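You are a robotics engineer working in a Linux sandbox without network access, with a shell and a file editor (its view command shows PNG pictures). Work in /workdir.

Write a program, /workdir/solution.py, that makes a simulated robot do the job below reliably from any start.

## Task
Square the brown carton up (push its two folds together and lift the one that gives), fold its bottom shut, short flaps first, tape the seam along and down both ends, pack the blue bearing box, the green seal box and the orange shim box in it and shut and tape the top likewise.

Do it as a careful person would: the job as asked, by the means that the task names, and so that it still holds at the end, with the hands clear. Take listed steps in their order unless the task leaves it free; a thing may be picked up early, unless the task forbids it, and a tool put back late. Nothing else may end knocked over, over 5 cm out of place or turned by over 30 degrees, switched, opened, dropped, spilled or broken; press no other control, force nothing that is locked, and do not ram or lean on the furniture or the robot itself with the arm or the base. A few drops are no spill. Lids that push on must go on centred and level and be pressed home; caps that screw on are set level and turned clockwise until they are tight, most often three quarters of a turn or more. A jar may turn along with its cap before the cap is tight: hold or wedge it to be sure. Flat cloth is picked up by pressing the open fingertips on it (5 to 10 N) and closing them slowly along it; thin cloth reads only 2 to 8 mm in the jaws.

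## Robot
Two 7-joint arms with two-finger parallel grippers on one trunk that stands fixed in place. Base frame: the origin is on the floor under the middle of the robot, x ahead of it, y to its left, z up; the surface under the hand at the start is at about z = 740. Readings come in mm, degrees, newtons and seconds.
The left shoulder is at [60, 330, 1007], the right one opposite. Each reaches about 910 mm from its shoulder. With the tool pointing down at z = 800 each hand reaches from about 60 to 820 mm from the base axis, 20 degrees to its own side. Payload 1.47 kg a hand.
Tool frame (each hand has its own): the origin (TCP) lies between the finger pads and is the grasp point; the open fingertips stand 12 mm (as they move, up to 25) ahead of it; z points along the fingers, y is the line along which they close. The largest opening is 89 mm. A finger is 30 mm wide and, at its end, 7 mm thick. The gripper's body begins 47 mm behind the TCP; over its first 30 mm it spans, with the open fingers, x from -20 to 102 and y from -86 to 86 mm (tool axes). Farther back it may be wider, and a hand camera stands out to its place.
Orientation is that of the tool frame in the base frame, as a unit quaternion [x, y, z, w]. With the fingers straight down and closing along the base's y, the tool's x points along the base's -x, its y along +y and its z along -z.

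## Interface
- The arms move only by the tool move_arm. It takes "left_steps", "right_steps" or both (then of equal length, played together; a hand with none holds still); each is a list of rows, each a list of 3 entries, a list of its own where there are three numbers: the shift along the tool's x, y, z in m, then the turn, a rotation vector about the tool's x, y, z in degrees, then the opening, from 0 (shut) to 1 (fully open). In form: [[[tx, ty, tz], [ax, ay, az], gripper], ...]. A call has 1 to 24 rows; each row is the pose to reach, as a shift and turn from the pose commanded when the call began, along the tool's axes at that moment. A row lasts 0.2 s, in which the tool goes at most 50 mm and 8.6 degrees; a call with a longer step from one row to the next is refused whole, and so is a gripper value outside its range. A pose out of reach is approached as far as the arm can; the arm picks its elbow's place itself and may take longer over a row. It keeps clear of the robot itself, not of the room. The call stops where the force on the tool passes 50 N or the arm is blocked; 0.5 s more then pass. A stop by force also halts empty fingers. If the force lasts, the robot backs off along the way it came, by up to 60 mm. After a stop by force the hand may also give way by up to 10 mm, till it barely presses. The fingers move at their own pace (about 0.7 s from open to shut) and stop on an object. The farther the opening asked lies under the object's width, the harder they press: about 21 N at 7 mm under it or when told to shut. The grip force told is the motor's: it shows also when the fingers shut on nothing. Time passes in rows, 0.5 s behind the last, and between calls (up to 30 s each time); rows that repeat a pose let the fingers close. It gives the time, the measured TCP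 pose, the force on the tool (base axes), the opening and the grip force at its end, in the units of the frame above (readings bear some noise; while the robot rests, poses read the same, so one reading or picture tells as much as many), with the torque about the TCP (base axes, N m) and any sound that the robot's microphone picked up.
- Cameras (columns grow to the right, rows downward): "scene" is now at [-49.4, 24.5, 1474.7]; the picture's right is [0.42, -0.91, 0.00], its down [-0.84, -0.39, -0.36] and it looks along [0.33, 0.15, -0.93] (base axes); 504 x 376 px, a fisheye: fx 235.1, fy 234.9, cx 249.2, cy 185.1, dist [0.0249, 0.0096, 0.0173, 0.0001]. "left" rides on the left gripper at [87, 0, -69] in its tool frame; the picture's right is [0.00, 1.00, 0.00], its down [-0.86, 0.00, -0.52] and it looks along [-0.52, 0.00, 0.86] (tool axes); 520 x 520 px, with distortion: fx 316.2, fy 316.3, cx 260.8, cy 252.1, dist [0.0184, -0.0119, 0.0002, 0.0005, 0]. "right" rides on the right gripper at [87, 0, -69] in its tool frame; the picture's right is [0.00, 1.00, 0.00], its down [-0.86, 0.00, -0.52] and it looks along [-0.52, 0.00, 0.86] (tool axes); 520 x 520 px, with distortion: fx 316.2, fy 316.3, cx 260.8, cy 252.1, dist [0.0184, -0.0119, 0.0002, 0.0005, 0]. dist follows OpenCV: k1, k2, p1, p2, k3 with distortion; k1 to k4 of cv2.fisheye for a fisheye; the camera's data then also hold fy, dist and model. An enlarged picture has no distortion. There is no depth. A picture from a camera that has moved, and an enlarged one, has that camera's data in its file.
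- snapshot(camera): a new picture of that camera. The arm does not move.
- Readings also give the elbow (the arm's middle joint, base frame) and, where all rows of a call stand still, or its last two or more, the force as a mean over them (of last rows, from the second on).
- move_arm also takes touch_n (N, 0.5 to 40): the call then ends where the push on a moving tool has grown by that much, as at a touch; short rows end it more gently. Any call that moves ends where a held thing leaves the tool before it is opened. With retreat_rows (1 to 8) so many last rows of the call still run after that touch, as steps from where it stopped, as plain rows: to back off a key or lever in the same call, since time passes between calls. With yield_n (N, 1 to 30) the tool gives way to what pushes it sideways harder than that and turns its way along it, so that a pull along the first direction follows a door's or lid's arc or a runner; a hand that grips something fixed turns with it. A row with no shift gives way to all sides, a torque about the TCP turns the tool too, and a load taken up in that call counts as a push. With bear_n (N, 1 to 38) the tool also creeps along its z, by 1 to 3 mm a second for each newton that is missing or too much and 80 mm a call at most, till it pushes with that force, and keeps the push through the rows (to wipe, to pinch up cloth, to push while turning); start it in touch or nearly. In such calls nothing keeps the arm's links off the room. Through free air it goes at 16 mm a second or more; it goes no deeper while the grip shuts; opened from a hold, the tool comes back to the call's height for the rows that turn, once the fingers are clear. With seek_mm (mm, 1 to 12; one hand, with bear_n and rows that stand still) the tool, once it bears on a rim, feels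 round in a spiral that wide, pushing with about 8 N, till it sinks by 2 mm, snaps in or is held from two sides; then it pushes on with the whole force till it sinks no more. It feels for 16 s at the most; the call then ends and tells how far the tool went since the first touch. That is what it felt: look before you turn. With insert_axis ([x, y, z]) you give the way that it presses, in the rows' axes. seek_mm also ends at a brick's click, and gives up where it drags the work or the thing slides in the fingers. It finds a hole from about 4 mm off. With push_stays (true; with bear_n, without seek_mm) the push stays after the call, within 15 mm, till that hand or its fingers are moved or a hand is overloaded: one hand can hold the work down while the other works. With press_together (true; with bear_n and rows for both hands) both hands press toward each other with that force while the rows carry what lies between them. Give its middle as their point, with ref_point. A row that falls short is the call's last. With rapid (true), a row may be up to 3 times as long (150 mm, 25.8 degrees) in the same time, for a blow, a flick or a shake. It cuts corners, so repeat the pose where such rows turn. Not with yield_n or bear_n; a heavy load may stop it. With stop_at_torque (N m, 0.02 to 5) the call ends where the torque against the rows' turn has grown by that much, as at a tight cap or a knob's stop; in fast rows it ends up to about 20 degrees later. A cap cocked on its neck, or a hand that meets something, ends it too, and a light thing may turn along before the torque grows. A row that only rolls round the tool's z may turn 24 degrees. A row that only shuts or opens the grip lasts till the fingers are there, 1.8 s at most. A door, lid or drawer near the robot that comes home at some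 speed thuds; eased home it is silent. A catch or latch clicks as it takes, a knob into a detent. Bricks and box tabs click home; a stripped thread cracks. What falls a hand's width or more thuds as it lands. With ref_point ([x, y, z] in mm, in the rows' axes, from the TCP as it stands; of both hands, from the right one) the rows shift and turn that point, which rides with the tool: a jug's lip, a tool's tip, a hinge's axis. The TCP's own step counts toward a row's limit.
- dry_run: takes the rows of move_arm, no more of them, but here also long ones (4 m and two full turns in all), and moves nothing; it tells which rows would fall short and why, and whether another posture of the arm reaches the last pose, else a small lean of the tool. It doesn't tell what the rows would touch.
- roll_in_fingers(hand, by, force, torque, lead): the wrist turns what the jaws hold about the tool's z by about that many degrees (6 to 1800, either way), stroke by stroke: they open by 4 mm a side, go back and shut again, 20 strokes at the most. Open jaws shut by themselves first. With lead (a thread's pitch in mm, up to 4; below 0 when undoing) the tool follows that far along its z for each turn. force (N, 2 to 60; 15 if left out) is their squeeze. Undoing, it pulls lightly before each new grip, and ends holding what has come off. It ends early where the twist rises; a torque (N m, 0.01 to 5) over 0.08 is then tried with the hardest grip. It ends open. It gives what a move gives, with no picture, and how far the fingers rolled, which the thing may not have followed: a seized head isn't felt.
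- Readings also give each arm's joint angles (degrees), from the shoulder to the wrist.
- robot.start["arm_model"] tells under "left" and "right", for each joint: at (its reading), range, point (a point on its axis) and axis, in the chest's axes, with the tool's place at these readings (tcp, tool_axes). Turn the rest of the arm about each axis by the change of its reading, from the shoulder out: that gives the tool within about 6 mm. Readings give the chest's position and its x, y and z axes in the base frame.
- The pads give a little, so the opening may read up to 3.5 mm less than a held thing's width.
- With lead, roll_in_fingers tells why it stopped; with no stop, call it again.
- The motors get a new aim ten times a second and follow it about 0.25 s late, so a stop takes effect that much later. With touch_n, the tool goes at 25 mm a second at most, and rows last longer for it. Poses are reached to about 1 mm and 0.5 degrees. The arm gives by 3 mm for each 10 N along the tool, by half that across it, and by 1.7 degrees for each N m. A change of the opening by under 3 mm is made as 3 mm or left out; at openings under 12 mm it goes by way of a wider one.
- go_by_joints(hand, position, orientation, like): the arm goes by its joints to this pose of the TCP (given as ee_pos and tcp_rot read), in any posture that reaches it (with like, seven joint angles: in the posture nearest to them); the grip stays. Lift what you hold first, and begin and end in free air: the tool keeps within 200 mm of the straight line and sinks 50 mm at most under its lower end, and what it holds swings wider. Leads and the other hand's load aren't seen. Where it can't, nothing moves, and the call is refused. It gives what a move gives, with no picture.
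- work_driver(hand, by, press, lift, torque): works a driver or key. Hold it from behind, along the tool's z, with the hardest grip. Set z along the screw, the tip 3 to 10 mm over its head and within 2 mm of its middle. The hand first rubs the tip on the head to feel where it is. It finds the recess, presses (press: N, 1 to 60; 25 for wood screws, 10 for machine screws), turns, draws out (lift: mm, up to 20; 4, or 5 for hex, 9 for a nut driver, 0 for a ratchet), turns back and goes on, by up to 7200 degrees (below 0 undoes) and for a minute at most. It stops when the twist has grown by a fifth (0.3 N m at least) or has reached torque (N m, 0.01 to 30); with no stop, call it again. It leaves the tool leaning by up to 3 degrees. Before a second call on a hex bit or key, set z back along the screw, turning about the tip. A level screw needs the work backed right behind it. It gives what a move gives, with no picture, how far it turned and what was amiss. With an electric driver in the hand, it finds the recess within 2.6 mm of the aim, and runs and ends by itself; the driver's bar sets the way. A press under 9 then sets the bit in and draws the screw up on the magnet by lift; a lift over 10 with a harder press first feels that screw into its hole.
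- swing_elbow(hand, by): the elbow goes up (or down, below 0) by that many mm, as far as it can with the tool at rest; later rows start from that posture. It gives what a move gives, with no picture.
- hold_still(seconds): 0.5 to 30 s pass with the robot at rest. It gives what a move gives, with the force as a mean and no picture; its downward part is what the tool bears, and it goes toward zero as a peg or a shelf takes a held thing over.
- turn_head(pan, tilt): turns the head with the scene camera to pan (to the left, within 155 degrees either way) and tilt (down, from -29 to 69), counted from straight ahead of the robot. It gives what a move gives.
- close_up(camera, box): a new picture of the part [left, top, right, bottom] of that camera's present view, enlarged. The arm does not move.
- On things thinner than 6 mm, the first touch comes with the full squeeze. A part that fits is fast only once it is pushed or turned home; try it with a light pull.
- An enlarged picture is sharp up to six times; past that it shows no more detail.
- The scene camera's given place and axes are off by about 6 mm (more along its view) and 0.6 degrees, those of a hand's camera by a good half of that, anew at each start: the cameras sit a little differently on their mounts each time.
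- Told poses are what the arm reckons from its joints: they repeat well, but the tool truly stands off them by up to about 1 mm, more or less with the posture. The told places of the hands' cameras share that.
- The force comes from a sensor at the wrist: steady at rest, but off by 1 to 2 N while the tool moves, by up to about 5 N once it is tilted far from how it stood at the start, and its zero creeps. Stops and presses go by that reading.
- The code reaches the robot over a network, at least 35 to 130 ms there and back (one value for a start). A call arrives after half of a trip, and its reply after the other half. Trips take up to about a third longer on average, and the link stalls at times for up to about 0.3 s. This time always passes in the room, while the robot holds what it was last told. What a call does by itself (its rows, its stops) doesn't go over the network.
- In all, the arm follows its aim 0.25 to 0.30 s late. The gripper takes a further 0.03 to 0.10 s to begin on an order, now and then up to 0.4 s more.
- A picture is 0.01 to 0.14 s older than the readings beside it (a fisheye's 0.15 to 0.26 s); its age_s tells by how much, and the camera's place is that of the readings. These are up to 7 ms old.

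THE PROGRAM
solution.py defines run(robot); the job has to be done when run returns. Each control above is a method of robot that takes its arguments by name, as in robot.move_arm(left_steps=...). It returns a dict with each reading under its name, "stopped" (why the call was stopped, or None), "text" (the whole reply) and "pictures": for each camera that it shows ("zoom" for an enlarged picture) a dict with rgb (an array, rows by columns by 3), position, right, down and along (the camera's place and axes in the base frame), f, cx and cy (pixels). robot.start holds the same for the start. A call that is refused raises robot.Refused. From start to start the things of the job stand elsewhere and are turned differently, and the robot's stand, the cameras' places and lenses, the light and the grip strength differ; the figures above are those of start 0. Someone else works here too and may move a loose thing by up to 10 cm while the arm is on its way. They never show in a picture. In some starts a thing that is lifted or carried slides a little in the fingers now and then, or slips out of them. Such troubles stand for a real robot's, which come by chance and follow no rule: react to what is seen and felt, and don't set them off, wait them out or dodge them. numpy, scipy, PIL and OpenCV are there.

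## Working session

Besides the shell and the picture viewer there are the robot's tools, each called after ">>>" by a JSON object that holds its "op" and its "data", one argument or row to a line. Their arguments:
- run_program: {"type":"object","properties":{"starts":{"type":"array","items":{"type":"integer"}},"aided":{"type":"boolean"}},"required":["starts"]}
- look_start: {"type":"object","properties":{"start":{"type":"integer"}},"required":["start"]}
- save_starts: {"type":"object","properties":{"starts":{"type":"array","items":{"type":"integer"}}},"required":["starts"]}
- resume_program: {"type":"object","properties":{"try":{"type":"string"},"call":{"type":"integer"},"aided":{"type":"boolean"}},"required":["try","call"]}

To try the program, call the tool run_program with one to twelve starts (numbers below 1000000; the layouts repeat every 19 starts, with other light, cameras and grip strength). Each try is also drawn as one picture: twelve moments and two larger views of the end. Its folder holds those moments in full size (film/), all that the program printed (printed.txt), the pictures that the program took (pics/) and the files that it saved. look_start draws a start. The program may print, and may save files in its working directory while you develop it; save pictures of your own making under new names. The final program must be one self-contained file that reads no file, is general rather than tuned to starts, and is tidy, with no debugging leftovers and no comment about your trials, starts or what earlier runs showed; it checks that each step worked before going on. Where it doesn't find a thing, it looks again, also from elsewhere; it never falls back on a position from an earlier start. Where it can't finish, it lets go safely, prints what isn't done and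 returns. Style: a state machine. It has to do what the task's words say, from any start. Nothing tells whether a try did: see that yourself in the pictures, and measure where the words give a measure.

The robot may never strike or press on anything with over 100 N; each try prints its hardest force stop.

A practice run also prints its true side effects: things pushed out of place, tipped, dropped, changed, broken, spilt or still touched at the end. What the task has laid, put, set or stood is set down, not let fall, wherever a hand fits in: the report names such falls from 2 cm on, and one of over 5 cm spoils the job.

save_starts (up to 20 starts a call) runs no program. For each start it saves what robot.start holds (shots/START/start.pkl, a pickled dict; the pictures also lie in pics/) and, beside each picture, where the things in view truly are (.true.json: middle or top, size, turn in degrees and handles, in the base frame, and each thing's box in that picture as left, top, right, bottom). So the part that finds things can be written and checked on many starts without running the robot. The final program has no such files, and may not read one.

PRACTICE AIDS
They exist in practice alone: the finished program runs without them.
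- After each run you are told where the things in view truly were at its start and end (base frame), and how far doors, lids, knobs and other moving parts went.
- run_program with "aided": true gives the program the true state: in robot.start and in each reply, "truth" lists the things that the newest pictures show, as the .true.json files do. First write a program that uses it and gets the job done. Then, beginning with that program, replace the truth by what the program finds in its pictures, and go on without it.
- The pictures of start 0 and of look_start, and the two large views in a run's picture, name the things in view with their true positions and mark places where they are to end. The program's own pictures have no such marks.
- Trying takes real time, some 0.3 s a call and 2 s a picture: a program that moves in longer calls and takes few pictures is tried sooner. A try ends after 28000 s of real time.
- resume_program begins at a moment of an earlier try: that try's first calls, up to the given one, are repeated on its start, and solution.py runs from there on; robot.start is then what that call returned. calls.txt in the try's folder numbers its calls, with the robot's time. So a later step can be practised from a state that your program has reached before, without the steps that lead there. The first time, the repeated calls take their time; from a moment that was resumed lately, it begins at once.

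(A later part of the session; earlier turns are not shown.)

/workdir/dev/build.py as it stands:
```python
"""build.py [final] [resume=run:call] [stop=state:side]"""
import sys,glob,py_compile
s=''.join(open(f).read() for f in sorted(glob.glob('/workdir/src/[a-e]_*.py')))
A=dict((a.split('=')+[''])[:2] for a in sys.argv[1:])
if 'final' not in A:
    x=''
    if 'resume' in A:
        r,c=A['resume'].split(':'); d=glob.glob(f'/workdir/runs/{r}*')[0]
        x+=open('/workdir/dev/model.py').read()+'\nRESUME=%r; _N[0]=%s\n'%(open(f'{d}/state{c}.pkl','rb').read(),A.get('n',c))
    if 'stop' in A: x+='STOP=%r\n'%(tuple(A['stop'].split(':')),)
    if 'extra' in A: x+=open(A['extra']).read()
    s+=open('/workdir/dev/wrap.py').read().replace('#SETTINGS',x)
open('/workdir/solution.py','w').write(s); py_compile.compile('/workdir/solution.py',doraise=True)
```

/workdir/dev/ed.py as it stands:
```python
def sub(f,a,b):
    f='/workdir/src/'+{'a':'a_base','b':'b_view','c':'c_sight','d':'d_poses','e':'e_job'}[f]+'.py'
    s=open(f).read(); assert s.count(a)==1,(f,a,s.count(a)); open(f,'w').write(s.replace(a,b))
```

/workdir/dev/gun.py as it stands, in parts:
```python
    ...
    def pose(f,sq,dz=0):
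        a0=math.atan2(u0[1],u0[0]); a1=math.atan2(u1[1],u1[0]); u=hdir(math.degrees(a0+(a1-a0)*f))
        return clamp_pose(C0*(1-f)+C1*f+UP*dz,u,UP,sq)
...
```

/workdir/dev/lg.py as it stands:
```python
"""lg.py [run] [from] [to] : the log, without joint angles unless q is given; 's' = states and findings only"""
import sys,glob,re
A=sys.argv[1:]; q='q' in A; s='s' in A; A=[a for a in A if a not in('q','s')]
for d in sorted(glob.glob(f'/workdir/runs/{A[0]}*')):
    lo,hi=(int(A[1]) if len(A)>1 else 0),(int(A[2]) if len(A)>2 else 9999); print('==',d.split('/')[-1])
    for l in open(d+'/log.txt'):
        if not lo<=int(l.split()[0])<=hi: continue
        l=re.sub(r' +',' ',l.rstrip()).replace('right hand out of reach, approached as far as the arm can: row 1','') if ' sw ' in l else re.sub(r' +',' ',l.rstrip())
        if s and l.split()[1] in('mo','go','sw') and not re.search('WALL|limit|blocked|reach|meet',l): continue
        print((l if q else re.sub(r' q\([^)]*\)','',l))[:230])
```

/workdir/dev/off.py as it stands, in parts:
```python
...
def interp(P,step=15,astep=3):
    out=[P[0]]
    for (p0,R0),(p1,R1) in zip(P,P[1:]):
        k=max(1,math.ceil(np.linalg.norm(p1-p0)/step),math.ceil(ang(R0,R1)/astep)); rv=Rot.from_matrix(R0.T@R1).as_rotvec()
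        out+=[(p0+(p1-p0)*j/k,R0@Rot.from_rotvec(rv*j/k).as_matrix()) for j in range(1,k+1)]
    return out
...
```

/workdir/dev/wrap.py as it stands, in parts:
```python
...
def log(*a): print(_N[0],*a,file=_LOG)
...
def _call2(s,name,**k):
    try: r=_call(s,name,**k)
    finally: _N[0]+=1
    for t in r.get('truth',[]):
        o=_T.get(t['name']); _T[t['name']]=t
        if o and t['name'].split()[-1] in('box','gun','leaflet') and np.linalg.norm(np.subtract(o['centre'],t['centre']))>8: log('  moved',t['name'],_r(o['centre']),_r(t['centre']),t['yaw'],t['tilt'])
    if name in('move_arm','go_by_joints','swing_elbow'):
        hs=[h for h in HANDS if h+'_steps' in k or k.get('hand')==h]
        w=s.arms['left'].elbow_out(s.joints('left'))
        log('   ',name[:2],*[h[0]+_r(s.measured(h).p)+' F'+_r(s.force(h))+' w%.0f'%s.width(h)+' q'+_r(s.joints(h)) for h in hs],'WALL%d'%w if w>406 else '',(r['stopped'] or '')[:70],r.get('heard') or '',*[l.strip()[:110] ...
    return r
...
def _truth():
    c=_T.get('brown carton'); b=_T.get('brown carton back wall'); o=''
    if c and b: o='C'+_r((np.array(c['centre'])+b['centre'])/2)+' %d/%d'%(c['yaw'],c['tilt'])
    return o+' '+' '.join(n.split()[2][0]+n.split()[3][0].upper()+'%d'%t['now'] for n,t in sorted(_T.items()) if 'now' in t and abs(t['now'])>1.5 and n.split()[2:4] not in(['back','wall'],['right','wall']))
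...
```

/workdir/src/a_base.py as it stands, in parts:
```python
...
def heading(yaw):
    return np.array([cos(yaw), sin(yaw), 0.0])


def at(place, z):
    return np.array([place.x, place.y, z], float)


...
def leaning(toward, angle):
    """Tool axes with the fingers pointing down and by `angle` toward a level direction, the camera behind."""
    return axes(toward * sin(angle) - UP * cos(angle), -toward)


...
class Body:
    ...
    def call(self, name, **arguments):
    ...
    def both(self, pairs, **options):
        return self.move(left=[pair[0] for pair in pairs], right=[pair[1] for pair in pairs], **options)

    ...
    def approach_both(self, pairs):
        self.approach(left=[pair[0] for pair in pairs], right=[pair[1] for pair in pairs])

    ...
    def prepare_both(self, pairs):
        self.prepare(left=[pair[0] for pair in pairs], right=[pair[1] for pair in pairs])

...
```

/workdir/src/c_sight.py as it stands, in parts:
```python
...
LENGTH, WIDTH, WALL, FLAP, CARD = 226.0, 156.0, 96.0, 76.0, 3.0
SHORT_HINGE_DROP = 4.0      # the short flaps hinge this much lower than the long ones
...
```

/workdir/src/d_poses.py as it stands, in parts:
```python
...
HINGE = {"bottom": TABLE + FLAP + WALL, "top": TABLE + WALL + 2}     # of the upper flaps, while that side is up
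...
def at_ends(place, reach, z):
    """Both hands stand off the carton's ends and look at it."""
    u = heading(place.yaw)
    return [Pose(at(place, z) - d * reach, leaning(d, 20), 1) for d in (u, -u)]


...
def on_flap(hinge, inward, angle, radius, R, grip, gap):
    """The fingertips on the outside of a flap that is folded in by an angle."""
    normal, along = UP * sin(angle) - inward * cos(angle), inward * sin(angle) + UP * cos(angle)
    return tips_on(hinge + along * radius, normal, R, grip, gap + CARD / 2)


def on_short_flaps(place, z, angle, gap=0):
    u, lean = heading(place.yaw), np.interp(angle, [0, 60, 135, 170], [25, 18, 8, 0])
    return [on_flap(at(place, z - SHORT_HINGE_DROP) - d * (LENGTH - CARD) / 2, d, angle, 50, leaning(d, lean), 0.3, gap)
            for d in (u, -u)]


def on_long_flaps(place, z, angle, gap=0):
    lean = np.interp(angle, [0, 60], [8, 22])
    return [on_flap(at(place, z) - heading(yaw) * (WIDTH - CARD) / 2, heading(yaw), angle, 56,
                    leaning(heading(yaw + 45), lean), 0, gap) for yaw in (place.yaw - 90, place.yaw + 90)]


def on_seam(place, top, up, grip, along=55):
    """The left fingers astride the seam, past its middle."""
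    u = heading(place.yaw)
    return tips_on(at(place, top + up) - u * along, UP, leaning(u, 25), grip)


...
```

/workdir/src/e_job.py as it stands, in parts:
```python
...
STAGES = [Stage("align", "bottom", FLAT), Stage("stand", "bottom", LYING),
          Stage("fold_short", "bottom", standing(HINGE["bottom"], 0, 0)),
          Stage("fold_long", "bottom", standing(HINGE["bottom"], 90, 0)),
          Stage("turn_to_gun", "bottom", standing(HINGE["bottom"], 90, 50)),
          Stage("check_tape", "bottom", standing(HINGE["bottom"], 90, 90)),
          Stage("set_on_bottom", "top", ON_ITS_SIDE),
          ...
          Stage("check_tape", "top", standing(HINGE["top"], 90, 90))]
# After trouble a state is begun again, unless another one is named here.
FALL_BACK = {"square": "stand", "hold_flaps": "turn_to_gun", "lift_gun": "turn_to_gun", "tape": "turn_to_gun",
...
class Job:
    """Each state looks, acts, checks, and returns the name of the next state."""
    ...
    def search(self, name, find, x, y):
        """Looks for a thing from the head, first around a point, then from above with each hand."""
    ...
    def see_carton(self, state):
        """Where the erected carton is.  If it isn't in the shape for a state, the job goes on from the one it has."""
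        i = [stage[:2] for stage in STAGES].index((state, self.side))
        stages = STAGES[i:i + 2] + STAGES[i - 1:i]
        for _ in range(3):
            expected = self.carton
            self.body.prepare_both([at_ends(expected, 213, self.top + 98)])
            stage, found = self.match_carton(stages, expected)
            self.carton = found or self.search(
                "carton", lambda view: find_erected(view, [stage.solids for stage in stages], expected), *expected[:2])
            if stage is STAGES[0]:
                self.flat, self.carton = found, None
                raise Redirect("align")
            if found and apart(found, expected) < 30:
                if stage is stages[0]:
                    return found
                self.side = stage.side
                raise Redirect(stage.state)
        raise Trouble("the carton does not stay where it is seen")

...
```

>>> {"op": "run_program", "data": {
  "starts": [0,3],
  "aided": true
}}

```text
start 0: the program ran to its end; ended at 867 s after 404 calls; force stops 0; side effects: none; picture: runs/045_start0/film.png
truly, at the start (base frame, mm): brown carton middle [600.0, -51.0, 742.0], turned -120.0 degrees; blue bearing box middle [419.0, 307.0, 758.0], turned -114.0 degrees; brown carton inside top [564.0, -30.0, 818.0], turned -120.0 degrees; green seal box middle [444.0, 88.0, 750.0], turned 119.0 degrees; orange shim box middle [585.0, 159.0, 752.0], turned -59.0 degrees; brown carton back top flap middle [600.0, -224.0, 751.0], turned to 0.0 degrees (shut 90.0, open 0.0); brown carton back wall middle [526.0, -181.0, 751.0], turned to 178.0 degrees (shut 90.0, open 0.0); brown carton front top flap middle [675.0, -94.0, 742.0], turned to 0.0 degrees (shut 90.0, open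 0.0); brown carton back bottom flap middle [451.0, -137.0, 751.0], turned to 0.0 degrees (shut 90.0, open 0.0); brown carton left top flap middle [689.0, -61.0, 748.0], turned to 0.0 degrees (shut 90.0, open 0.0); red tape gun middle [505.0, -498.0, 769.0], turned 15.0 degrees; brown carton left wall middle [618.0, -20.0, 748.0], turned to 2.0 degrees (shut 90.0, open 0.0); brown carton front bottom flap middle [526.0, -8.0, 742.0], turned to 0.0 degrees (shut 90.0, open 0.0); brown carton left bottom flap middle [546.0, 21.0, 748.0], turned to 0.0 degrees (shut 90.0, open 0.0); carton leaflet middle [903.0, -39.0, 873.0], turned -87.0 degrees
truly, at the end (base frame, mm): brown carton middle [565.0, 8.0, 790.0], turned -60.0 degrees; blue bearing box middle [525.0, -24.0, 763.0], turned -110.0 degrees; brown carton inside top [499.0, -31.0, 748.0], turned -60.0 degrees; green seal box middle [449.0, 7.0, 757.0], turned -17.0 degrees; orange shim box middle [507.0, -97.0, 759.0], turned -104.0 degrees; brown carton left top flap middle [462.0, 33.0, 834.0], turned to 90.7 degrees (shut 90.0, open 0.0); brown carton left wall middle [443.0, 66.0, 790.0], turned to 89.5 degrees (shut 90.0, open 0.0); brown carton front top flap middle [532.0, -11.0, 838.0], turned to 90.3 degrees (shut 90.0, open 0.0); red tape gun middle [505.0, -499.0, 769.0], turned 15.0 degrees; brown carton back top flap middle [466.0, -51.0, 838.0], turned to 90.0 degrees (shut 90.0, open 0.0); brown carton left bottom flap middle [462.0, 33.0, 745.0], turned to 89.7 degrees (shut 90.0, open 0.0)
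truly, parts that move: brown carton back top flap turns from 90 (shut) to 0 (open) degrees: 0 at the start, -0.6 to 90.3 on the way, 90 at the end; brown carton back wall turns from 90 (shut) to 0 (open) degrees: 178 at the start, 45 to 178 on the way, 90.5 at the end; brown carton front top flap turns from 90 (shut) to 0 (open) degrees: 0 at the start, -1.4 to 90.4 on the way, 90.3 at the end; brown carton back bottom flap turns from 90 (shut) to 0 (open) degrees: 0 at the start, 0 to 90.3 on the way, 90 at the end; brown carton left top flap turns from 90 (shut) to 0 (open) degrees: 0 at the start, 0 to 149.5 on the way, 90.7 at the end; brown carton left wall turns from 90 (shut) to 0 (open) degrees: 2 at the start, 2 to 135 on the way, 89.5 at the end; brown carton front bottom flap turns from 90 (shut) to 0 (open) degrees: 0 at the start, 0 to 90.3 on the way, 90 at the end; brown carton left bottom flap turns from 90 (shut) to 0 (open) degrees: 0 at the start, 0 to 155.1 on the way, 89.7 at the end
clear: a finger touched down beside the green box
Done: the carton is packed and taped.

start 3: the program ran to its end; ended at 784 s after 365 calls; force stops 0; side effects: none; picture: runs/045_start3/film.png
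truly, at the start (base frame, mm): brown carton middle [564.0, 4.0, 742.0], turned -98.0 degrees; blue bearing box middle [443.0, 229.0, 758.0], turned -41.0 degrees; brown carton inside top [523.0, 10.0, 818.0], turned -98.0 degrees; green seal box middle [569.0, 328.0, 750.0], turned -156.0 degrees; orange shim box middle [713.0, 203.0, 752.0], turned -141.0 degrees; brown carton back bottom flap middle [459.0, -133.0, 751.0], turned to 0.0 degrees (shut 90.0, open 0.0); brown carton back wall middle [545.0, -144.0, 751.0], turned to 178.0 degrees (shut 90.0, open 0.0); brown carton front bottom flap middle [479.0, 16.0, 742.0], turned to 0.0 degrees (shut 90.0, open 0.0); brown carton left bottom flap middle [487.0, 50.0, 748.0], turned to 0.0 degrees (shut 90.0, open 0.0); brown carton left wall middle [569.0, 39.0, 748.0], turned to 2.0 degrees (shut 90.0, open 0.0); brown carton back top flap middle [630.0, -156.0, 751.0], turned to 0.0 degrees (shut 90.0, open 0.0); brown carton front top flap middle [650.0, -7.0, 742.0], turned to 0.0 degrees (shut 90.0, open 0.0); brown carton left top flap middle [651.0, 28.0, 748.0], turned to 0.0 degrees (shut 90.0, open 0.0); red tape gun middle [512.0, -388.0, 769.0], turned 34.0 degrees
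truly, at the end (base frame, mm): brown carton middle [566.0, 7.0, 790.0], turned -60.0 degrees; blue bearing box middle [526.0, -24.0, 763.0], turned -21.0 degrees; brown carton inside top [499.0, -32.0, 748.0], turned -60.0 degrees; green seal box middle [447.0, 9.0, 757.0], turned 163.0 degrees; orange shim box middle [505.0, -97.0, 759.0], turned -105.0 degrees; brown carton left top flap middle [463.0, 31.0, 833.0], turned to 91.4 degrees (shut 90.0, open 0.0); brown carton left wall middle [444.0, 64.0, 790.0], turned to 89.0 degrees (shut 90.0, open 0.0); red tape gun middle [511.0, -388.0, 769.0], turned 34.0 degrees; brown carton front top flap middle [533.0, -12.0, 838.0], turned to 90.3 degrees (shut 90.0, open 0.0); brown carton back top flap middle [467.0, -53.0, 838.0], turned to 90.0 degrees (shut 90.0, open 0.0); brown carton left bottom flap middle [463.0, 31.0, 745.0], turned to 89.7 degrees (shut 90.0, open 0.0)
truly, parts that move: brown carton back bottom flap turns from 90 (shut) to 0 (open) degrees: 0 at the start, 0 to 90.3 on the way, 90 at the end; brown carton back wall turns from 90 (shut) to 0 (open) degrees: 178 at the start, 45.3 to 178 on the way, 91 at the end; brown carton front bottom flap turns from 90 (shut) to 0 (open) degrees: 0 at the start, 0 to 90.3 on the way, 90 at the end; brown carton left bottom flap turns from 90 (shut) to 0 (open) degrees: 0 at the start, 0 to 157.5 on the way, 89.7 at the end; brown carton left wall turns from 90 (shut) to 0 (open) degrees: 2 at the start, 2 to 134.7 on the way, 89 at the end; brown carton back top flap turns from 90 (shut) to 0 (open) degrees: 0 at the start, -0.9 to 90.3 on the way, 90 at the end; brown carton front top flap turns from 90 (shut) to 0 (open) degrees: 0 at the start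, -0.6 to 90.4 on the way, 90.3 at the end; brown carton left top flap turns from 90 (shut) to 0 (open) degrees: 0 at the start, 0 to 150.7 on the way, 91.4 at the end
Done: the carton is packed and taped.
```

```bash
cd /workdir; python3 dev/lg.py 045 s | cut -c1-150 | grep -v "STATE" | head -70
```

```text
== 045_start0
5 find red tape (509,-497,14) (505,-498,769,15,0)
8 find green (450,92,120) ((75, 58, 20),) (444,88,750,119,0)
9 find orange (592,164,121) ((70, 48, 24),) (585,159,752,-59,0)
10 find blue (426,313,65) ((56, 56, 36),) (419,307,758,-114,0)
13 see (570,-114,-119) -> align (565,-116,-120) 0.68 C(563,-116,746) -120/0 lW2
15 find red tape (505,-498,15) (505,-498,769,15,0)
19 moved red tape gun (505,-499,769) (590,-483,769) 60.0 0
23 find red tape (591,-483,60) (590,-483,769,60,0)
26 find orange (585,159,121) ((70, 48, 24),) (585,159,752,-59,0)
30 moved orange shim box (585,159,752) (560,240,762) 180.0 0
31 moved orange shim box (560,240,762) (560,240,752) 180.0 0
34 find orange (560,239,0) ((70, 48, 24),) (560,240,752,180,0)
39 find green (445,88,119) ((75, 58, 20),) (444,88,750,119,0)
40 moved green seal box (444,88,750) (475,127,750) 116.0 0
41 TROUBLE a finger touched down beside the green box
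47 find green (478,131,115) ((75, 58, 20),) (478,131,750,115,0)
51 find green (478,132,115) ((75, 58, 20),) (478,131,750,115,0)
55 moved green seal box (478,132,750) (551,330,759) 0.0 0
56 moved green seal box (551,330,759) (550,330,750) 0.0 0
59 find green (551,329,0) ((75, 58, 20),) (551,330,750,0,0)
64 see (565,-116,-120) -> align (563,-116,-120) 0.77 C(563,-116,746) -120/0 lW2
75 see (495,-105,-90) -> align (497,-105,-90) 0.78 C(498,-105,746) -90/0 lW2
92 see (498,-30,-90) -> stand (498,-34,-90) 0.68 0.16 0.03 C(499,-34,818) -90/0 lW84
104 see (495,-30,-90) -> fold_short (495,-28,-89) 0.62 0.52 0.18 C(497,-30,864) -90/90 bT1 lW90
115 see (495,-28,-89) -> fold_long (495,-31,-89) 0.59 0.25 0.53 C(497,-32,864) -90/90 lB94 lW90 rB87
125 see (495,-31,-89) -> turn_to_gun (477,-29,-93) 0.61 0.58 0.28 C(478,-30,864) -94/90 bB36 fB48 lB94 lW90 rB87
138 see (495,-28,-60) -> turn_to_gun (495,-28,-60) 0.63 0.62 0.27 C(496,-26,864) -60/90 bB36 fB47 lB94 lW89 rB86
143 find red tape (589,-483,60) (590,-483,769,60,0)
147 jaws [-28.6 -7.5 7.2]
150 moved red tape gun (590,-483,769) (606,-471,844) 60.0 68
151 moved red tape gun (606,-471,844) (652,-297,1058) 117.0 92
153 jaws [-30.7 -7.3 9.3]
154 moved red tape gun (653,-298,1058) (628,-258,941) 121.0 90
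155 moved red tape gun (628,-258,941) (621,-247,941) 120.0 90
158 moved red tape gun (620,-246,941) (619,-245,963) 121.0 90
159 moved red tape gun (619,-245,963) (618,-243,984) 121.0 90
160 moved red tape gun (618,-243,984) (611,-230,1016) 121.0 90
161 moved red tape gun (611,-230,1016) (596,-204,1043) 120.0 90
162 moved red tape gun (596,-204,1043) (579,-176,1058) 122.0 90
164 moved red tape gun (580,-176,1057) (545,-116,1070) -62.0 90
165 moved red tape gun (545,-116,1070) (520,-73,1073) -62.0 90
170 moved red tape gun (519,-71,1073) (495,-31,1075) -61.0 90
172 moved red tape gun (495,-31,1075) (469,13,1076) -62.0 89
174 moved red tape gun (469,13,1076) (439,65,1072) -61.0 89
176 moved red tape gun (439,65,1072) (414,108,1062) -61.0 89
177 moved red tape gun (414,108,1062) (394,142,1046) -61.0 90
180 moved red tape gun (394,142,1046) (385,159,1028) -61.0 89
181 moved red tape gun (385,159,1028) (385,156,1014) -60.0 90
188 moved red tape gun (389,148,1012) (390,147,994) -61.0 90
189 moved red tape gun (390,147,994) (391,145,975) -61.0 90
192 moved red tape gun (392,143,974) (414,106,1004) -60.0 90
193 moved red tape gun (414,106,1004) (398,136,1005) -60.0 90
195 moved red tape gun (398,136,1005) (656,-307,1057) 120.0 90
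197 moved red tape gun (657,-308,1057) (600,-487,807) 58.0 62
198 moved red tape gun (600,-487,807) (591,-481,769) 60.0 0
203 see (495,-28,-60) -> check_tape (500,-28,-58) 0.76 0.36 0.58 C(500,-27,864) -58/90 bB90 fB90 lB94 lW89 rB89
203 taped True
203 taped True
216 see (495,-30,-90) -> check_tape (494,-29,-90) 0.74 0.38 0.57 C(494,-30,864) -90/90 bB90 fB90 lB94 lW89 rB89
228 see (495,-30,-90) -> set_on_bottom (492,-30,-90) 0.69 0.34 0.30 C(496,-30,818) -90/180 bB90 fB90 lB92 lW89 rB89
240 see (495,-30,-90) -> pack (495,-28,-89) 0.60 0.50 0.29 C(496,-30,790) -90/90 bB90 fB90 lB91 lW89 rB89
245 find green (551,330,0) ((75, 58, 20),) (551,330,750,0,0)
249 moved green seal box (551,330,750) (472,28,948) -47.0 0
250 moved green seal box (472,28,948) (472,28,849) -47.0 0
251 moved green seal box (472,28,849) (472,28,757) -47.0 0
257 see (495,-28,-89) -> pack (495,-28,-89) 0.59 0.49 0.30 C(496,-30,790) -90/90 bB90 fB90 lB89 lW89 rB89
262 find orange (560,240,0) ((70, 48, 24),) (560,240,752,180,0)
266 moved orange shim box (560,239,752) (470,-90,946) -135.0 0
267 moved orange shim box (470,-90,946) (470,-90,847) -135.0 0
```

```bash
cd /workdir; sed -i "s/if o and t\['name'\].split/if o and not any(s.holds.values()) and t['name'].split/" dev/wrap.py; cat > dev/st.py <<'E'
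"""st.py run state : the log lines of a state"""
import sys,glob,re
for d in sorted(glob.glob(f'/workdir/runs/{sys.argv[1]}*')):
    on=False; print('==',d.split('/')[-1])
    for l in open(d+'/log.txt'):
        if ' STATE ' in l: on=re.search(sys.argv[2],l)
        if on and ' moved ' not in l and ' sw ' not in l and (len(sys.argv)<4 or re.search(sys.argv[3],l)): print(re.sub(r' +',' ',re.sub(r' q\([^)]*\)','',l.rstrip()))[:150])
E
python3 dev/st.py 045 "fold_long"; python3 dev/lg.py 045_start3 s | grep -v "STATE\|moved" | cut -c1-130
```

```text
== 045_start0
112 STATE fold_long bottom 221.9
113 mo l(492,184,1012) F(0,0,0) w88 r(499,-242,1012) F(0,-1,0) w88
115 see (495,-28,-89) -> fold_long (495,-31,-89) 0.59 0.25 0.53 C(497,-32,864) -90/90 lB94 lW90 rB87
116 go r(499,-244,1012) F(0,-1,0) w88
117 mo l(492,182,1012) F(0,0,0) w88
118 mo l(608,-27,990) F(0,0,0) w0 r(382,-36,992) F(0,-1,0) w0
119 mo l(527,-23,954) F(0,1,6) w0 r(468,-38,945) F(-2,-1,3) w0 stopped in row 22 (left hand): the force on the tool changed by as muc
121 mo l(562,-26,986) F(0,0,0) w0 r(429,-37,989) F(0,0,0) w0
122 mo l(562,-26,1057) F(0,0,0) w0 r(428,-38,1059) F(0,-1,0) w0
297 STATE fold_long top 645.2
298 mo l(497,183,938) F(0,1,0) w89 r(495,-244,938) F(1,-1,0) w88
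300 see (496,-30,-90) -> fold_long (496,-31,-90) 0.62 0.26 0.55 C(497,-30,790) -90/90 bB90 fB90 lB89 lT90 lW89 rB89 rT88
301 go r(495,-244,938) F(1,-1,0) w88
302 mo l(610,-29,919) F(0,1,0) w0 r(382,-32,918) F(0,-1,0) w0
303 mo l(524,-24,869) F(2,2,6) w0 r(468,-36,867) F(-3,-1,7) w0
305 mo l(563,-27,918) F(0,0,0) w0 r(428,-34,917) F(0,-1,0) w0
306 mo l(563,-27,987) F(0,1,0) w0 r(429,-35,988) F(0,-1,0) w0
== 045_start3
74 STATE fold_long bottom 157.2
75 mo l(489,187,1012) F(0,0,0) w88 r(500,-240,1012) F(0,-1,0) w89
77 see (495,-27,-88) -> fold_long (495,-28,-88) 0.61 0.25 0.53 C(497,-31,864) -89/90 lB95 lW90 rB89
78 mo r(502,-241,1012) F(0,0,0) w89
79 mo l(609,-23,990) F(0,0,0) w0 r(382,-34,992) F(0,0,0) w0
80 mo l(527,-20,954) F(0,1,6) w0 r(468,-34,944) F(-2,0,4) w0 stopped in row 22 (left hand): the force on the tool changed by as muc
82 mo l(560,-23,986) F(0,0,0) w0 r(428,-36,990) F(0,0,0) w0
83 mo l(561,-24,1056) F(0,0,0) w0 r(429,-36,1060) F(0,0,0) w0
257 STATE fold_long top 566.5
258 mo l(495,186,938) F(0,0,0) w89 r(496,-241,938) F(0,-1,0) w89
260 see (496,-28,-90) -> fold_long (497,-28,-91) 0.64 0.26 0.56 C(498,-29,790) -91/90 bB90 fB90 lB89 lT91 lW89 rB89 rT88
261 go r(494,-241,938) F(0,0,0) w89
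262 mo l(500,185,938) F(0,0,1) w89
263 mo l(610,-27,919) F(0,0,0) w0 r(383,-29,918) F(0,0,0) w0
264 mo l(526,-21,869) F(2,2,6) w0 r(470,-33,867) F(-4,0,9) w0
266 mo l(564,-24,918) F(0,0,0) w0 r(430,-31,916) F(-1,0,0) w0
267 mo l(563,-24,987) F(0,0,0) w0 r(430,-31,987) F(0,0,0) w0
== 045_start3
5 find red tape (525,-396,33) (512,-388,769,34,0)
8 find green (586,327,23) ((75, 58, 20),) (569,328,750,-156,0)
9 find orange (733,198,38) ((70, 48, 24),) (713,203,752,-141,0)
10 find blue (460,229,51) ((56, 56, 36),) (443,229,758,-41,0)
13 see (571,-74,-97) -> align (557,-70,-98) 0.69 C(554,-70,746) -98/0 lW2
15 find red tape (511,-388,34) (512,-388,769,34,0)
23 find red tape (590,-482,60) (591,-482,769,60,0)
27 see (557,-70,-98) -> align (555,-68,-98) 0.79 C(554,-70,746) -98/0 lW2
38 see (495,-105,-90) -> align (497,-104,-90) 0.79 C(497,-105,746) -90/0 lW2
54 see (498,-29,-90) -> stand (499,-32,-90) 0.69 0.18 0.03 C(499,-34,818) -90/0 lW83
66 see (495,-30,-90) -> fold_short (495,-27,-88) 0.60 0.50 0.17 C(496,-30,864) -90/90 lW89
77 see (495,-27,-88) -> fold_long (495,-28,-88) 0.61 0.25 0.53 C(497,-31,864) -89/90 lB95 lW90 rB89
86 see (495,-28,-88) -> turn_to_gun (476,-26,-94) 0.59 0.57 0.28 C(477,-28,864) -94/90 bB35 fB49 fT1 lB95 lW90 rB89
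99 see (495,-28,-60) -> turn_to_gun (494,-27,-60) 0.61 0.60 0.27 C(495,-28,864) -60/90 bB35 fB49 lB95 lW89 rB89
104 find red tape (592,-480,60) (591,-482,769,60,0)
108 jaws [-27.2 -7.3 6.7]
114 jaws [-28. -6.3 7.1]
163 see (494,-27,-60) -> check_tape (500,-28,-58) 0.72 0.36 0.56 C(501,-30,864) -57/90 bB90 fB90 lB95 lW89 rB90
163 taped True
163 taped True
176 see (495,-30,-90) -> check_tape (495,-28,-90) 0.70 0.37 0.55 C(494,-31,864) -89/90 bB90 fB90 lB95 lW89 rB89
188 see (495,-30,-90) -> set_on_bottom (493,-29,-90) 0.67 0.34 0.29 C(497,-30,818) -90/180 bB90 fB90 lB94 lW89 rB89
200 see (495,-30,-90) -> pack (495,-26,-89) 0.59 0.47 0.29 C(496,-30,790) -90/90 bB90 fB90 lB92 lW89 rB89
205 find green (571,328,24) ((75, 58, 20),) (569,328,750,-156,0)
217 see (495,-26,-89) -> pack (495,-26,-90) 0.60 0.48 0.32 C(497,-30,790) -90/90 bB90 fB90 lB89 lW89 rB89
222 find orange (714,203,39) ((70, 48, 24),) (713,203,752,-141,0)
233 see (495,-26,-90) -> pack (496,-27,-89) 0.60 0.47 0.31 C(497,-30,790) -90/90 bB90 fB90 lB89 lW89 rB89
238 find blue (443,229,49) ((56, 56, 36),) (443,229,758,-41,0)
250 see (496,-27,-89) -> pack (496,-28,-90) 0.63 0.52 0.30 C(497,-30,790) -91/90 bB90 fB90 lB89 lW89 rB89
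260 see (496,-28,-90) -> fold_long (497,-28,-91) 0.64 0.26 0.56 C(498,-29,790) -91/90 bB90 fB90 lB89 lT91 lW89 rB89 rT88
271 see (497,-28,-91) -> turn_to_gun (500,-27,-91) 0.75 0.65 0.26 C(500,-28,790) -92/90 bB90 bT50 fB90 fT49 lB89 lT91 lW89 rB89 rT
283 see (495,-28,-60) -> turn_to_gun (494,-28,-61) 0.74 0.63 0.27 C(494,-28,790) -61/90 bB90 bT50 fB90 fT49 lB89 lT91 lW89 rB89 rT
289 find red tape (591,-482,60) (590,-484,769,60,0)
293 jaws [-28.9 -8.1 6.6]
299 jaws [-31.1 -6.4 8. ]
350 see (494,-28,-61) -> check_tape (498,-31,-60) 0.72 0.60 C(500,-32,790) -60/90 bB90 bT90 fB90 fT90 lB89 lT91 lW89 rB89 rT90
350 taped True
350 taped True
354 find red tape (588,-485,60) (589,-484,769,60,0)
363 find red tape (509,-388,34) (511,-388,769,34,0)
365 END 784.1 dict_keys(['left', 'right'])
```

```bash
cd /workdir; cat > /tmp/x1.py <<'E'
def fl(s):
    s.see_carton('fold_long')
    place, z, body = s.carton, HINGE[s.side], s.body
    poses=on_long_flaps
    near, u = poses(place, z, 0, 20), heading(place.yaw)
    come = [[pose._replace(p=pose.p - d * 130) for pose, d in zip(near, (u, -u))], near]
    push=[poses(place,z,a) for a in np.linspace(0,94,11)]
    body.prepare_both([at_ends(place, 213, z + 100)] + come + push)
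    body.approach_both(come); body.call('snapshot',camera='scene'); log(_truth())
    for a,p in zip(np.linspace(0,94,11),push):
        body.both([p],step=8,touch=14); log('angle',round(a),_truth())
    return 'done'
Job.fold_long=fl
E
python3 dev/build.py resume=045_start3:74 extra=/tmp/x1.py
```

```text
(no output)
```

>>> {"op": "resume_program", "data": {
  "try": "045_start3",
  "call": 74,
  "aided": true
}}

```text
start 3: the program ran to its end; ended at 185 s after 19 calls; force stops 0; side effects: sp carton back bottom is still touched; sp carton front bottom is still touched; picture: runs/046_start3/film.png
truly, at the start (base frame, mm): brown carton middle [564.0, 4.0, 742.0], turned -98.0 degrees; blue bearing box middle [443.0, 229.0, 758.0], turned -41.0 degrees; brown carton inside top [523.0, 10.0, 818.0], turned -98.0 degrees; green seal box middle [569.0, 328.0, 750.0], turned -156.0 degrees; orange shim box middle [713.0, 203.0, 752.0], turned -141.0 degrees; brown carton back bottom flap middle [459.0, -133.0, 751.0], turned to 0.0 degrees (shut 90.0, open 0.0); brown carton back wall middle [545.0, -144.0, 751.0], turned to 178.0 degrees (shut 90.0, open 0.0); brown carton front bottom flap middle [479.0, 16.0, 742.0], turned to 0.0 degrees (shut 90.0, open 0.0); brown carton left bottom flap middle [487.0, 50.0, 748.0], turned to 0.0 degrees (shut 90.0, open 0.0); brown carton left wall middle [569.0, 39.0, 748.0], turned to 2.0 degrees (shut 90.0, open 0.0); brown carton back top flap middle [630.0, -156.0, 751.0], turned to 0.0 degrees (shut 90.0, open 0.0); brown carton front top flap middle [650.0, -7.0, 742.0], turned to 0.0 degrees (shut 90.0, open 0.0); brown carton left top flap middle [651.0, 28.0, 748.0], turned to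 0.0 degrees (shut 90.0, open 0.0); red tape gun middle [512.0, -388.0, 769.0], turned 34.0 degrees
truly, at the end (base frame, mm): brown carton middle [431.0, -28.0, 864.0], turned -94.0 degrees; blue bearing box middle [443.0, 229.0, 758.0], turned -41.0 degrees; brown carton inside top [507.0, -33.0, 906.0], turned -94.0 degrees; green seal box middle [569.0, 328.0, 750.0], turned -156.0 degrees; orange shim box middle [713.0, 203.0, 752.0], turned -141.0 degrees; brown carton front bottom flap middle [469.0, -30.0, 914.0], turned to 87.2 degrees (shut 90.0, open 0.0); brown carton back bottom flap middle [546.0, -31.0, 912.0], turned to 89.5 degrees (shut 90.0, open 0.0); brown carton left bottom flap middle [514.0, 43.0, 904.0], turned to 95.8 degrees (shut 90.0, open 0.0); brown carton right bottom flap middle [502.0, -104.0, 908.0], turned to 89.7 degrees (shut 90.0, open 0.0); brown carton back wall middle [584.0, -34.0, 864.0], turned to 88.4 degrees (shut 90.0, open 0.0); brown carton left wall middle [515.0, 81.0, 864.0], turned to 91.6 degrees (shut 90.0, open 0.0); brown carton right wall middle [500.0, -142.0, 864.0], turned to 91.6 degrees (shut 90.0, open 0.0); brown carton front top flap middle [431.0, -28.0, 778.0], turned to -0.0 degrees (shut 90.0, open 0.0); brown carton back top flap middle [583.0, -34.0, 778.0], turned to 1.8 degrees (shut 90.0, open 0.0); brown carton left top flap middle [515.0, 81.0, 782.0], turned to 0.0 degrees (shut 90.0, open 0.0); carton leaflet middle [907.0, -42.0, 873.0], turned -87.0 degrees
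truly, parts that move: brown carton back bottom flap turns from 90 (shut) to 0 (open) degrees: 0 at the start, 0 to 89.5 on the way, 89.5 at the end; brown carton back wall turns from 90 (shut) to 0 (open) degrees: 178 at the start, 45.3 to 178 on the way, 88.4 at the end; brown carton front bottom flap turns from 90 (shut) to 0 (open) degrees: 0 at the start, 0 to 87.2 on the way, 87.2 at the end; brown carton left bottom flap turns from 90 (shut) to 0 (open) degrees: 0 at the start, 0 to 157.5 on the way, 95.8 at the end; brown carton left wall turns from 90 (shut) to 0 (open) degrees: 2 at the start, 2 to 134.7 on the way, 91.6 at the end; brown carton back top flap turns from 90 (shut) to 0 (open) degrees: 0 at the start, 0 to 2.2 on the way, 1.8 at the end; brown carton front top flap turns from 90 (shut) to 0 (open) degrees: 0 at the start, -0.3 to 0.6 on the way, -0 at the end; brown carton left top flap turns from 90 (shut) to 0 (open) degrees: 0 at the start, 0 to 0 on the way, 0 at the end
Done: the carton is packed and taped.
```

```bash
cd /workdir; python3 dev/lg.py 046 | cut -c1-140
```

```text
== 046_start3
76 STATE fold_long bottom 158.3
77 mo l(489,186,1012) F(0,0,0) w88 r(500,-240,1012) F(0,0,0) w89
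79 see (495,-27,-88) -> fold_long (495,-28,-88) 0.61 0.25 0.53 C(497,-31,864) -89/90 lB95 lW90 rB89
80 mo l(488,184,1012) F(0,0,0) w88 r(502,-241,1012) F(0,0,0) w89
81 mo l(610,-21,992) F(0,0,0) w0 r(382,-35,992) F(0,0,1) w0
82 C(497,-31,864) -89/90 lB95 lW90 rB89
83 mo l(591,-22,993) F(1,0,0) w0 r(401,-34,992) F(-1,0,0) w0
83 angle 0 C(496,-31,864) -89/90 lB95 lW90 rB89
84 mo l(583,-21,994) F(4,0,-1) w0 r(410,-34,992) F(-4,0,0) w0
84 angle 9 C(497,-30,866) -88/90 bB8 fB8 lB95 lW89 rB89
85 mo l(575,-20,994) F(6,0,0) w0 r(419,-34,992) F(-6,0,0) w0
85 angle 19 C(500,-28,868) -91/89 bB17 fB15 lB95 lW92 rB89
86 mo l(564,-20,992) F(6,0,0) w0 r(428,-34,989) F(-6,0,-1) w0
86 angle 28 C(499,-28,868) -92/90 bB28 fB24 lB95 lW92 rB89
87 mo l(554,-20,987) F(5,0,2) w0 r(439,-34,985) F(-5,0,2) w0
87 angle 38 C(506,-31,864) -94/90 bB39 fB28 lB95 lW92 rB89
88 mo l(545,-20,981) F(4,0,2) w0 r(448,-34,979) F(-5,0,3) w0
88 angle 47 C(507,-30,864) -94/90 bB48 fB36 lB95 lW92 rB89
89 mo l(537,-19,973) F(3,0,3) w0 r(456,-35,972) F(-3,2,4) w0
89 angle 56 C(508,-30,864) -94/90 bB57 bT2 fB46 lB95 lW91 rB89
90 mo l(533,-19,965) F(3,1,4) w0 r(462,-36,964) F(-4,0,5) w0
90 angle 66 C(508,-31,864) -94/90 bB65 bT2 fB55 lB95 lW91 rB89
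91 mo l(530,-20,958) F(4,1,4) w0 r(466,-36,958) F(-4,-1,7) w0
91 angle 75 C(508,-31,864) -94/90 bB73 bT1 fB64 lB95 lW91 rB89
92 mo l(527,-20,951) F(2,1,5) w0 r(469,-36,951) F(-2,-1,7) w0
92 angle 85 C(508,-31,864) -94/90 bB81 bT1 fB75 lB95 lW91 rB89
93 mo l(525,-20,942) F(2,1,5) w0 r(470,-36,943) F(-2,-2,7) w0
93 angle 94 C(508,-31,864) -94/90 bB89 bT1 fB87 lB95 lW91 rB89
93 END 185.2 dict_keys(['left', 'right'])
```

```bash
cd /workdir; cat > /tmp/p.py <<'E'
exec(open('dev/ed.py').read())
s=open('src/d_poses.py').read()
a=s.index('def on_short_flaps'); b=s.index('def on_seam')
s=s[:a]+'''def on_short_flaps(place, z, angle, gap=0):
    """As the flaps give, the fingertips slide down them, so that they don't lift the carton."""
    u, lean = heading(place.yaw), np.interp(angle, [0, 60, 135, 170], [25, 18, 8, 0])
    middle, radius = at(place, z - SHORT_HINGE_DROP), np.interp(angle, [0, 60, 110], [58, 48, 50])
    return [on_flap(middle - d * (LENGTH - CARD) / 2, d, angle, radius, leaning(d, lean), 0.3, gap) for d in (u, -u)]


def on_long_flaps(place, z, angle, gap=0):
    """The hands stand on a slant to each other, with the fingertips' touching corners in line."""
    lean, radius = np.interp(angle, [0, 60], [8, 22]), np.interp(angle, [0, 20, 40, 60, 94], [66, 58, 52, 51, 56])
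    return [on_flap(at(place, z) - heading(yaw) * (WIDTH - CARD) / 2 - heading(yaw + 90) * 6, heading(yaw), angle,
                    radius, leaning(heading(yaw + 45), lean), 0, gap) for yaw in (place.yaw - 90, place.yaw + 90)]


'''+s[b:]
open('src/d_poses.py','w').write(s)
sub('e','''                if stage is stages[0]:
                    return found''','''                if stage is stages[0] or stage in STAGES[i + 1:i + 2] and state not in ROLLS_OVER:
                    return found''')
sub('e','''if stage is stages[0] or stage in STAGES[i + 1:i + 2] and state not in ROLLS_OVER:''','''if stage is stages[0] or (stage is not stages[-1] and state not in ROLLS_OVER):''')
sub('e','''# After trouble a state''','''ROLLS_OVER = ("stand", "check_tape", "set_on_bottom")      # from these it may also tip into the next shape by itself
# After trouble a state''')
E
python3 /tmp/p.py; python3 dev/build.py resume=045_start3:74 extra=/tmp/x1.py
```

```text
(no output)
```

>>> {"op": "resume_program", "data": {
  "try": "045_start3",
  "call": 74,
  "aided": true
}}

```text
start 3: the program ran to its end; ended at 185 s after 19 calls; force stops 0; side effects: sp carton back bottom is still touched; sp carton front bottom is still touched; picture: runs/047_start3/film.png
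truly, at the start (base frame, mm): brown carton middle [564.0, 4.0, 742.0], turned -98.0 degrees; blue bearing box middle [443.0, 229.0, 758.0], turned -41.0 degrees; brown carton inside top [523.0, 10.0, 818.0], turned -98.0 degrees; green seal box middle [569.0, 328.0, 750.0], turned -156.0 degrees; orange shim box middle [713.0, 203.0, 752.0], turned -141.0 degrees; brown carton back bottom flap middle [459.0, -133.0, 751.0], turned to 0.0 degrees (shut 90.0, open 0.0); brown carton back wall middle [545.0, -144.0, 751.0], turned to 178.0 degrees (shut 90.0, open 0.0); brown carton front bottom flap middle [479.0, 16.0, 742.0], turned to 0.0 degrees (shut 90.0, open 0.0); brown carton left bottom flap middle [487.0, 50.0, 748.0], turned to 0.0 degrees (shut 90.0, open 0.0); brown carton left wall middle [569.0, 39.0, 748.0], turned to 2.0 degrees (shut 90.0, open 0.0); brown carton back top flap middle [630.0, -156.0, 751.0], turned to 0.0 degrees (shut 90.0, open 0.0); brown carton front top flap middle [650.0, -7.0, 742.0], turned to 0.0 degrees (shut 90.0, open 0.0); brown carton left top flap middle [651.0, 28.0, 748.0], turned to 0.0 degrees (shut 90.0, open 0.0); red tape gun middle [512.0, -388.0, 769.0], turned 34.0 degrees
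truly, at the end (base frame, mm): brown carton middle [420.0, -33.0, 864.0], turned -86.0 degrees; blue bearing box middle [443.0, 229.0, 758.0], turned -41.0 degrees; brown carton inside top [496.0, -28.0, 906.0], turned -86.0 degrees; green seal box middle [569.0, 328.0, 750.0], turned -156.0 degrees; orange shim box middle [713.0, 203.0, 752.0], turned -141.0 degrees; brown carton front bottom flap middle [458.0, -31.0, 912.0], turned to 90.0 degrees (shut 90.0, open 0.0); brown carton back bottom flap middle [535.0, -30.0, 914.0], turned to 87.3 degrees (shut 90.0, open 0.0); brown carton right bottom flap middle [502.0, -104.0, 908.0], turned to 89.7 degrees (shut 90.0, open 0.0); brown carton left bottom flap middle [490.0, 44.0, 904.0], turned to 95.9 degrees (shut 90.0, open 0.0); brown carton back wall middle [573.0, -27.0, 864.0], turned to 91.7 degrees (shut 90.0, open 0.0); brown carton left wall middle [489.0, 81.0, 864.0], turned to 88.3 degrees (shut 90.0, open 0.0); brown carton right wall middle [504.0, -142.0, 864.0], turned to 88.3 degrees (shut 90.0, open 0.0); brown carton front top flap middle [420.0, -33.0, 778.0], turned to 0.1 degrees (shut 90.0, open 0.0); brown carton back top flap middle [573.0, -27.0, 778.0], turned to 0.8 degrees (shut 90.0, open 0.0); brown carton left top flap middle [489.0, 81.0, 782.0], turned to 0.0 degrees (shut 90.0, open 0.0); carton leaflet middle [907.0, -42.0, 873.0], turned -87.0 degrees
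truly, parts that move: brown carton back bottom flap turns from 90 (shut) to 0 (open) degrees: 0 at the start, 0 to 87.3 on the way, 87.3 at the end; brown carton back wall turns from 90 (shut) to 0 (open) degrees: 178 at the start, 89.6 to 178 on the way, 91.7 at the end; brown carton front bottom flap turns from 90 (shut) to 0 (open) degrees: 0 at the start, 0 to 90 on the way, 90 at the end; brown carton left bottom flap turns from 90 (shut) to 0 (open) degrees: 0 at the start, 0 to 95.9 on the way, 95.9 at the end; brown carton left wall turns from 90 (shut) to 0 (open) degrees: 2 at the start, 2 to 90.4 on the way, 88.3 at the end; brown carton back top flap turns from 90 (shut) to 0 (open) degrees: 0 at the start, 0 to 0.9 on the way, 0.8 at the end; brown carton front top flap turns from 90 (shut) to 0 (open) degrees: 0 at the start, 0 to 0.6 on the way, 0.1 at the end; brown carton left top flap turns from 90 (shut) to 0 (open) degrees: 0 at the start, 0 to 0 on the way, 0 at the end
Done: the carton is packed and taped.
```

```bash
cd /workdir; python3 dev/lg.py 047 | cut -c1-140 | tail -23; python3 dev/st.py 045_start3 "tape bottom|tape top" | cut -c1-70 | awk '{print $1,$3,$4,$6,$7,$8,$9}' | paste - - | column -t -s$'\t' | head -50
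```

```text
83 mo l(588,-17,1003) F(1,0,0) w0 r(401,-40,1001) F(-1,0,0) w0
83 angle 0 C(496,-31,864) -87/90 bB1 fB1 lB95 lW88 rB89
84 mo l(579,-16,1001) F(3,0,1) w0 r(412,-40,1000) F(-3,1,1) w0
84 angle 9 C(496,-31,864) -86/90 bB9 fB9 lB95 lW87 rB89
85 mo l(570,-16,999) F(5,0,2) w0 r(421,-39,997) F(-5,0,4) w0
85 angle 19 C(496,-30,864) -86/90 bB16 fB17 lB95 lW87 rB89
86 mo l(562,-16,994) F(4,0,4) w0 r(430,-40,992) F(-4,0,4) w0
86 angle 28 C(496,-30,864) -86/90 bB24 fB26 lB95 lW87 rB89
87 mo l(553,-16,988) F(2,0,5) w0 r(438,-40,986) F(-4,1,5) w0
87 angle 38 C(496,-30,864) -86/90 bB34 fB35 lB95 lW88 rB89
88 mo l(545,-16,980) F(3,-1,4) w0 r(446,-41,978) F(-2,2,4) w0
88 angle 47 C(496,-30,864) -86/90 bB43 fB44 lB95 lW88 rB89
89 mo l(539,-16,971) F(3,-2,4) w0 r(453,-41,969) F(-3,1,4) w0
89 angle 56 C(496,-30,864) -86/90 bB52 fB53 lB95 lW88 rB89
90 mo l(534,-15,964) F(3,-1,4) w0 r(458,-41,962) F(-3,1,6) w0
90 angle 66 C(496,-30,864) -86/90 bB59 fB60 lB95 lW88 rB89
91 mo l(531,-16,959) F(6,-1,5) w0 r(461,-40,956) F(-6,1,6) w0
91 angle 75 C(496,-30,864) -86/90 bB65 fB70 lB95 lW88 rB89
92 mo l(527,-15,952) F(4,0,5) w0 r(465,-41,949) F(-4,1,6) w0
92 angle 85 C(496,-30,864) -86/90 bB76 fB80 lB95 lW88 rB89
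93 mo l(524,-15,944) F(3,0,6) w0 r(469,-41,942) F(-2,1,6) w0
93 angle 94 C(496,-30,864) -86/90 bB87 fB90 lB95 lW88 rB89
93 END 184.9 dict_keys(['left', 'right'])bash: column: command not found
```

```bash
cd /workdir; sed -i 's/heading(yaw + 90) \* 6, heading(yaw)/heading(yaw + 90) * 4, heading(yaw)/' src/d_poses.py; python3 dev/build.py
```

```text
(no output)
```

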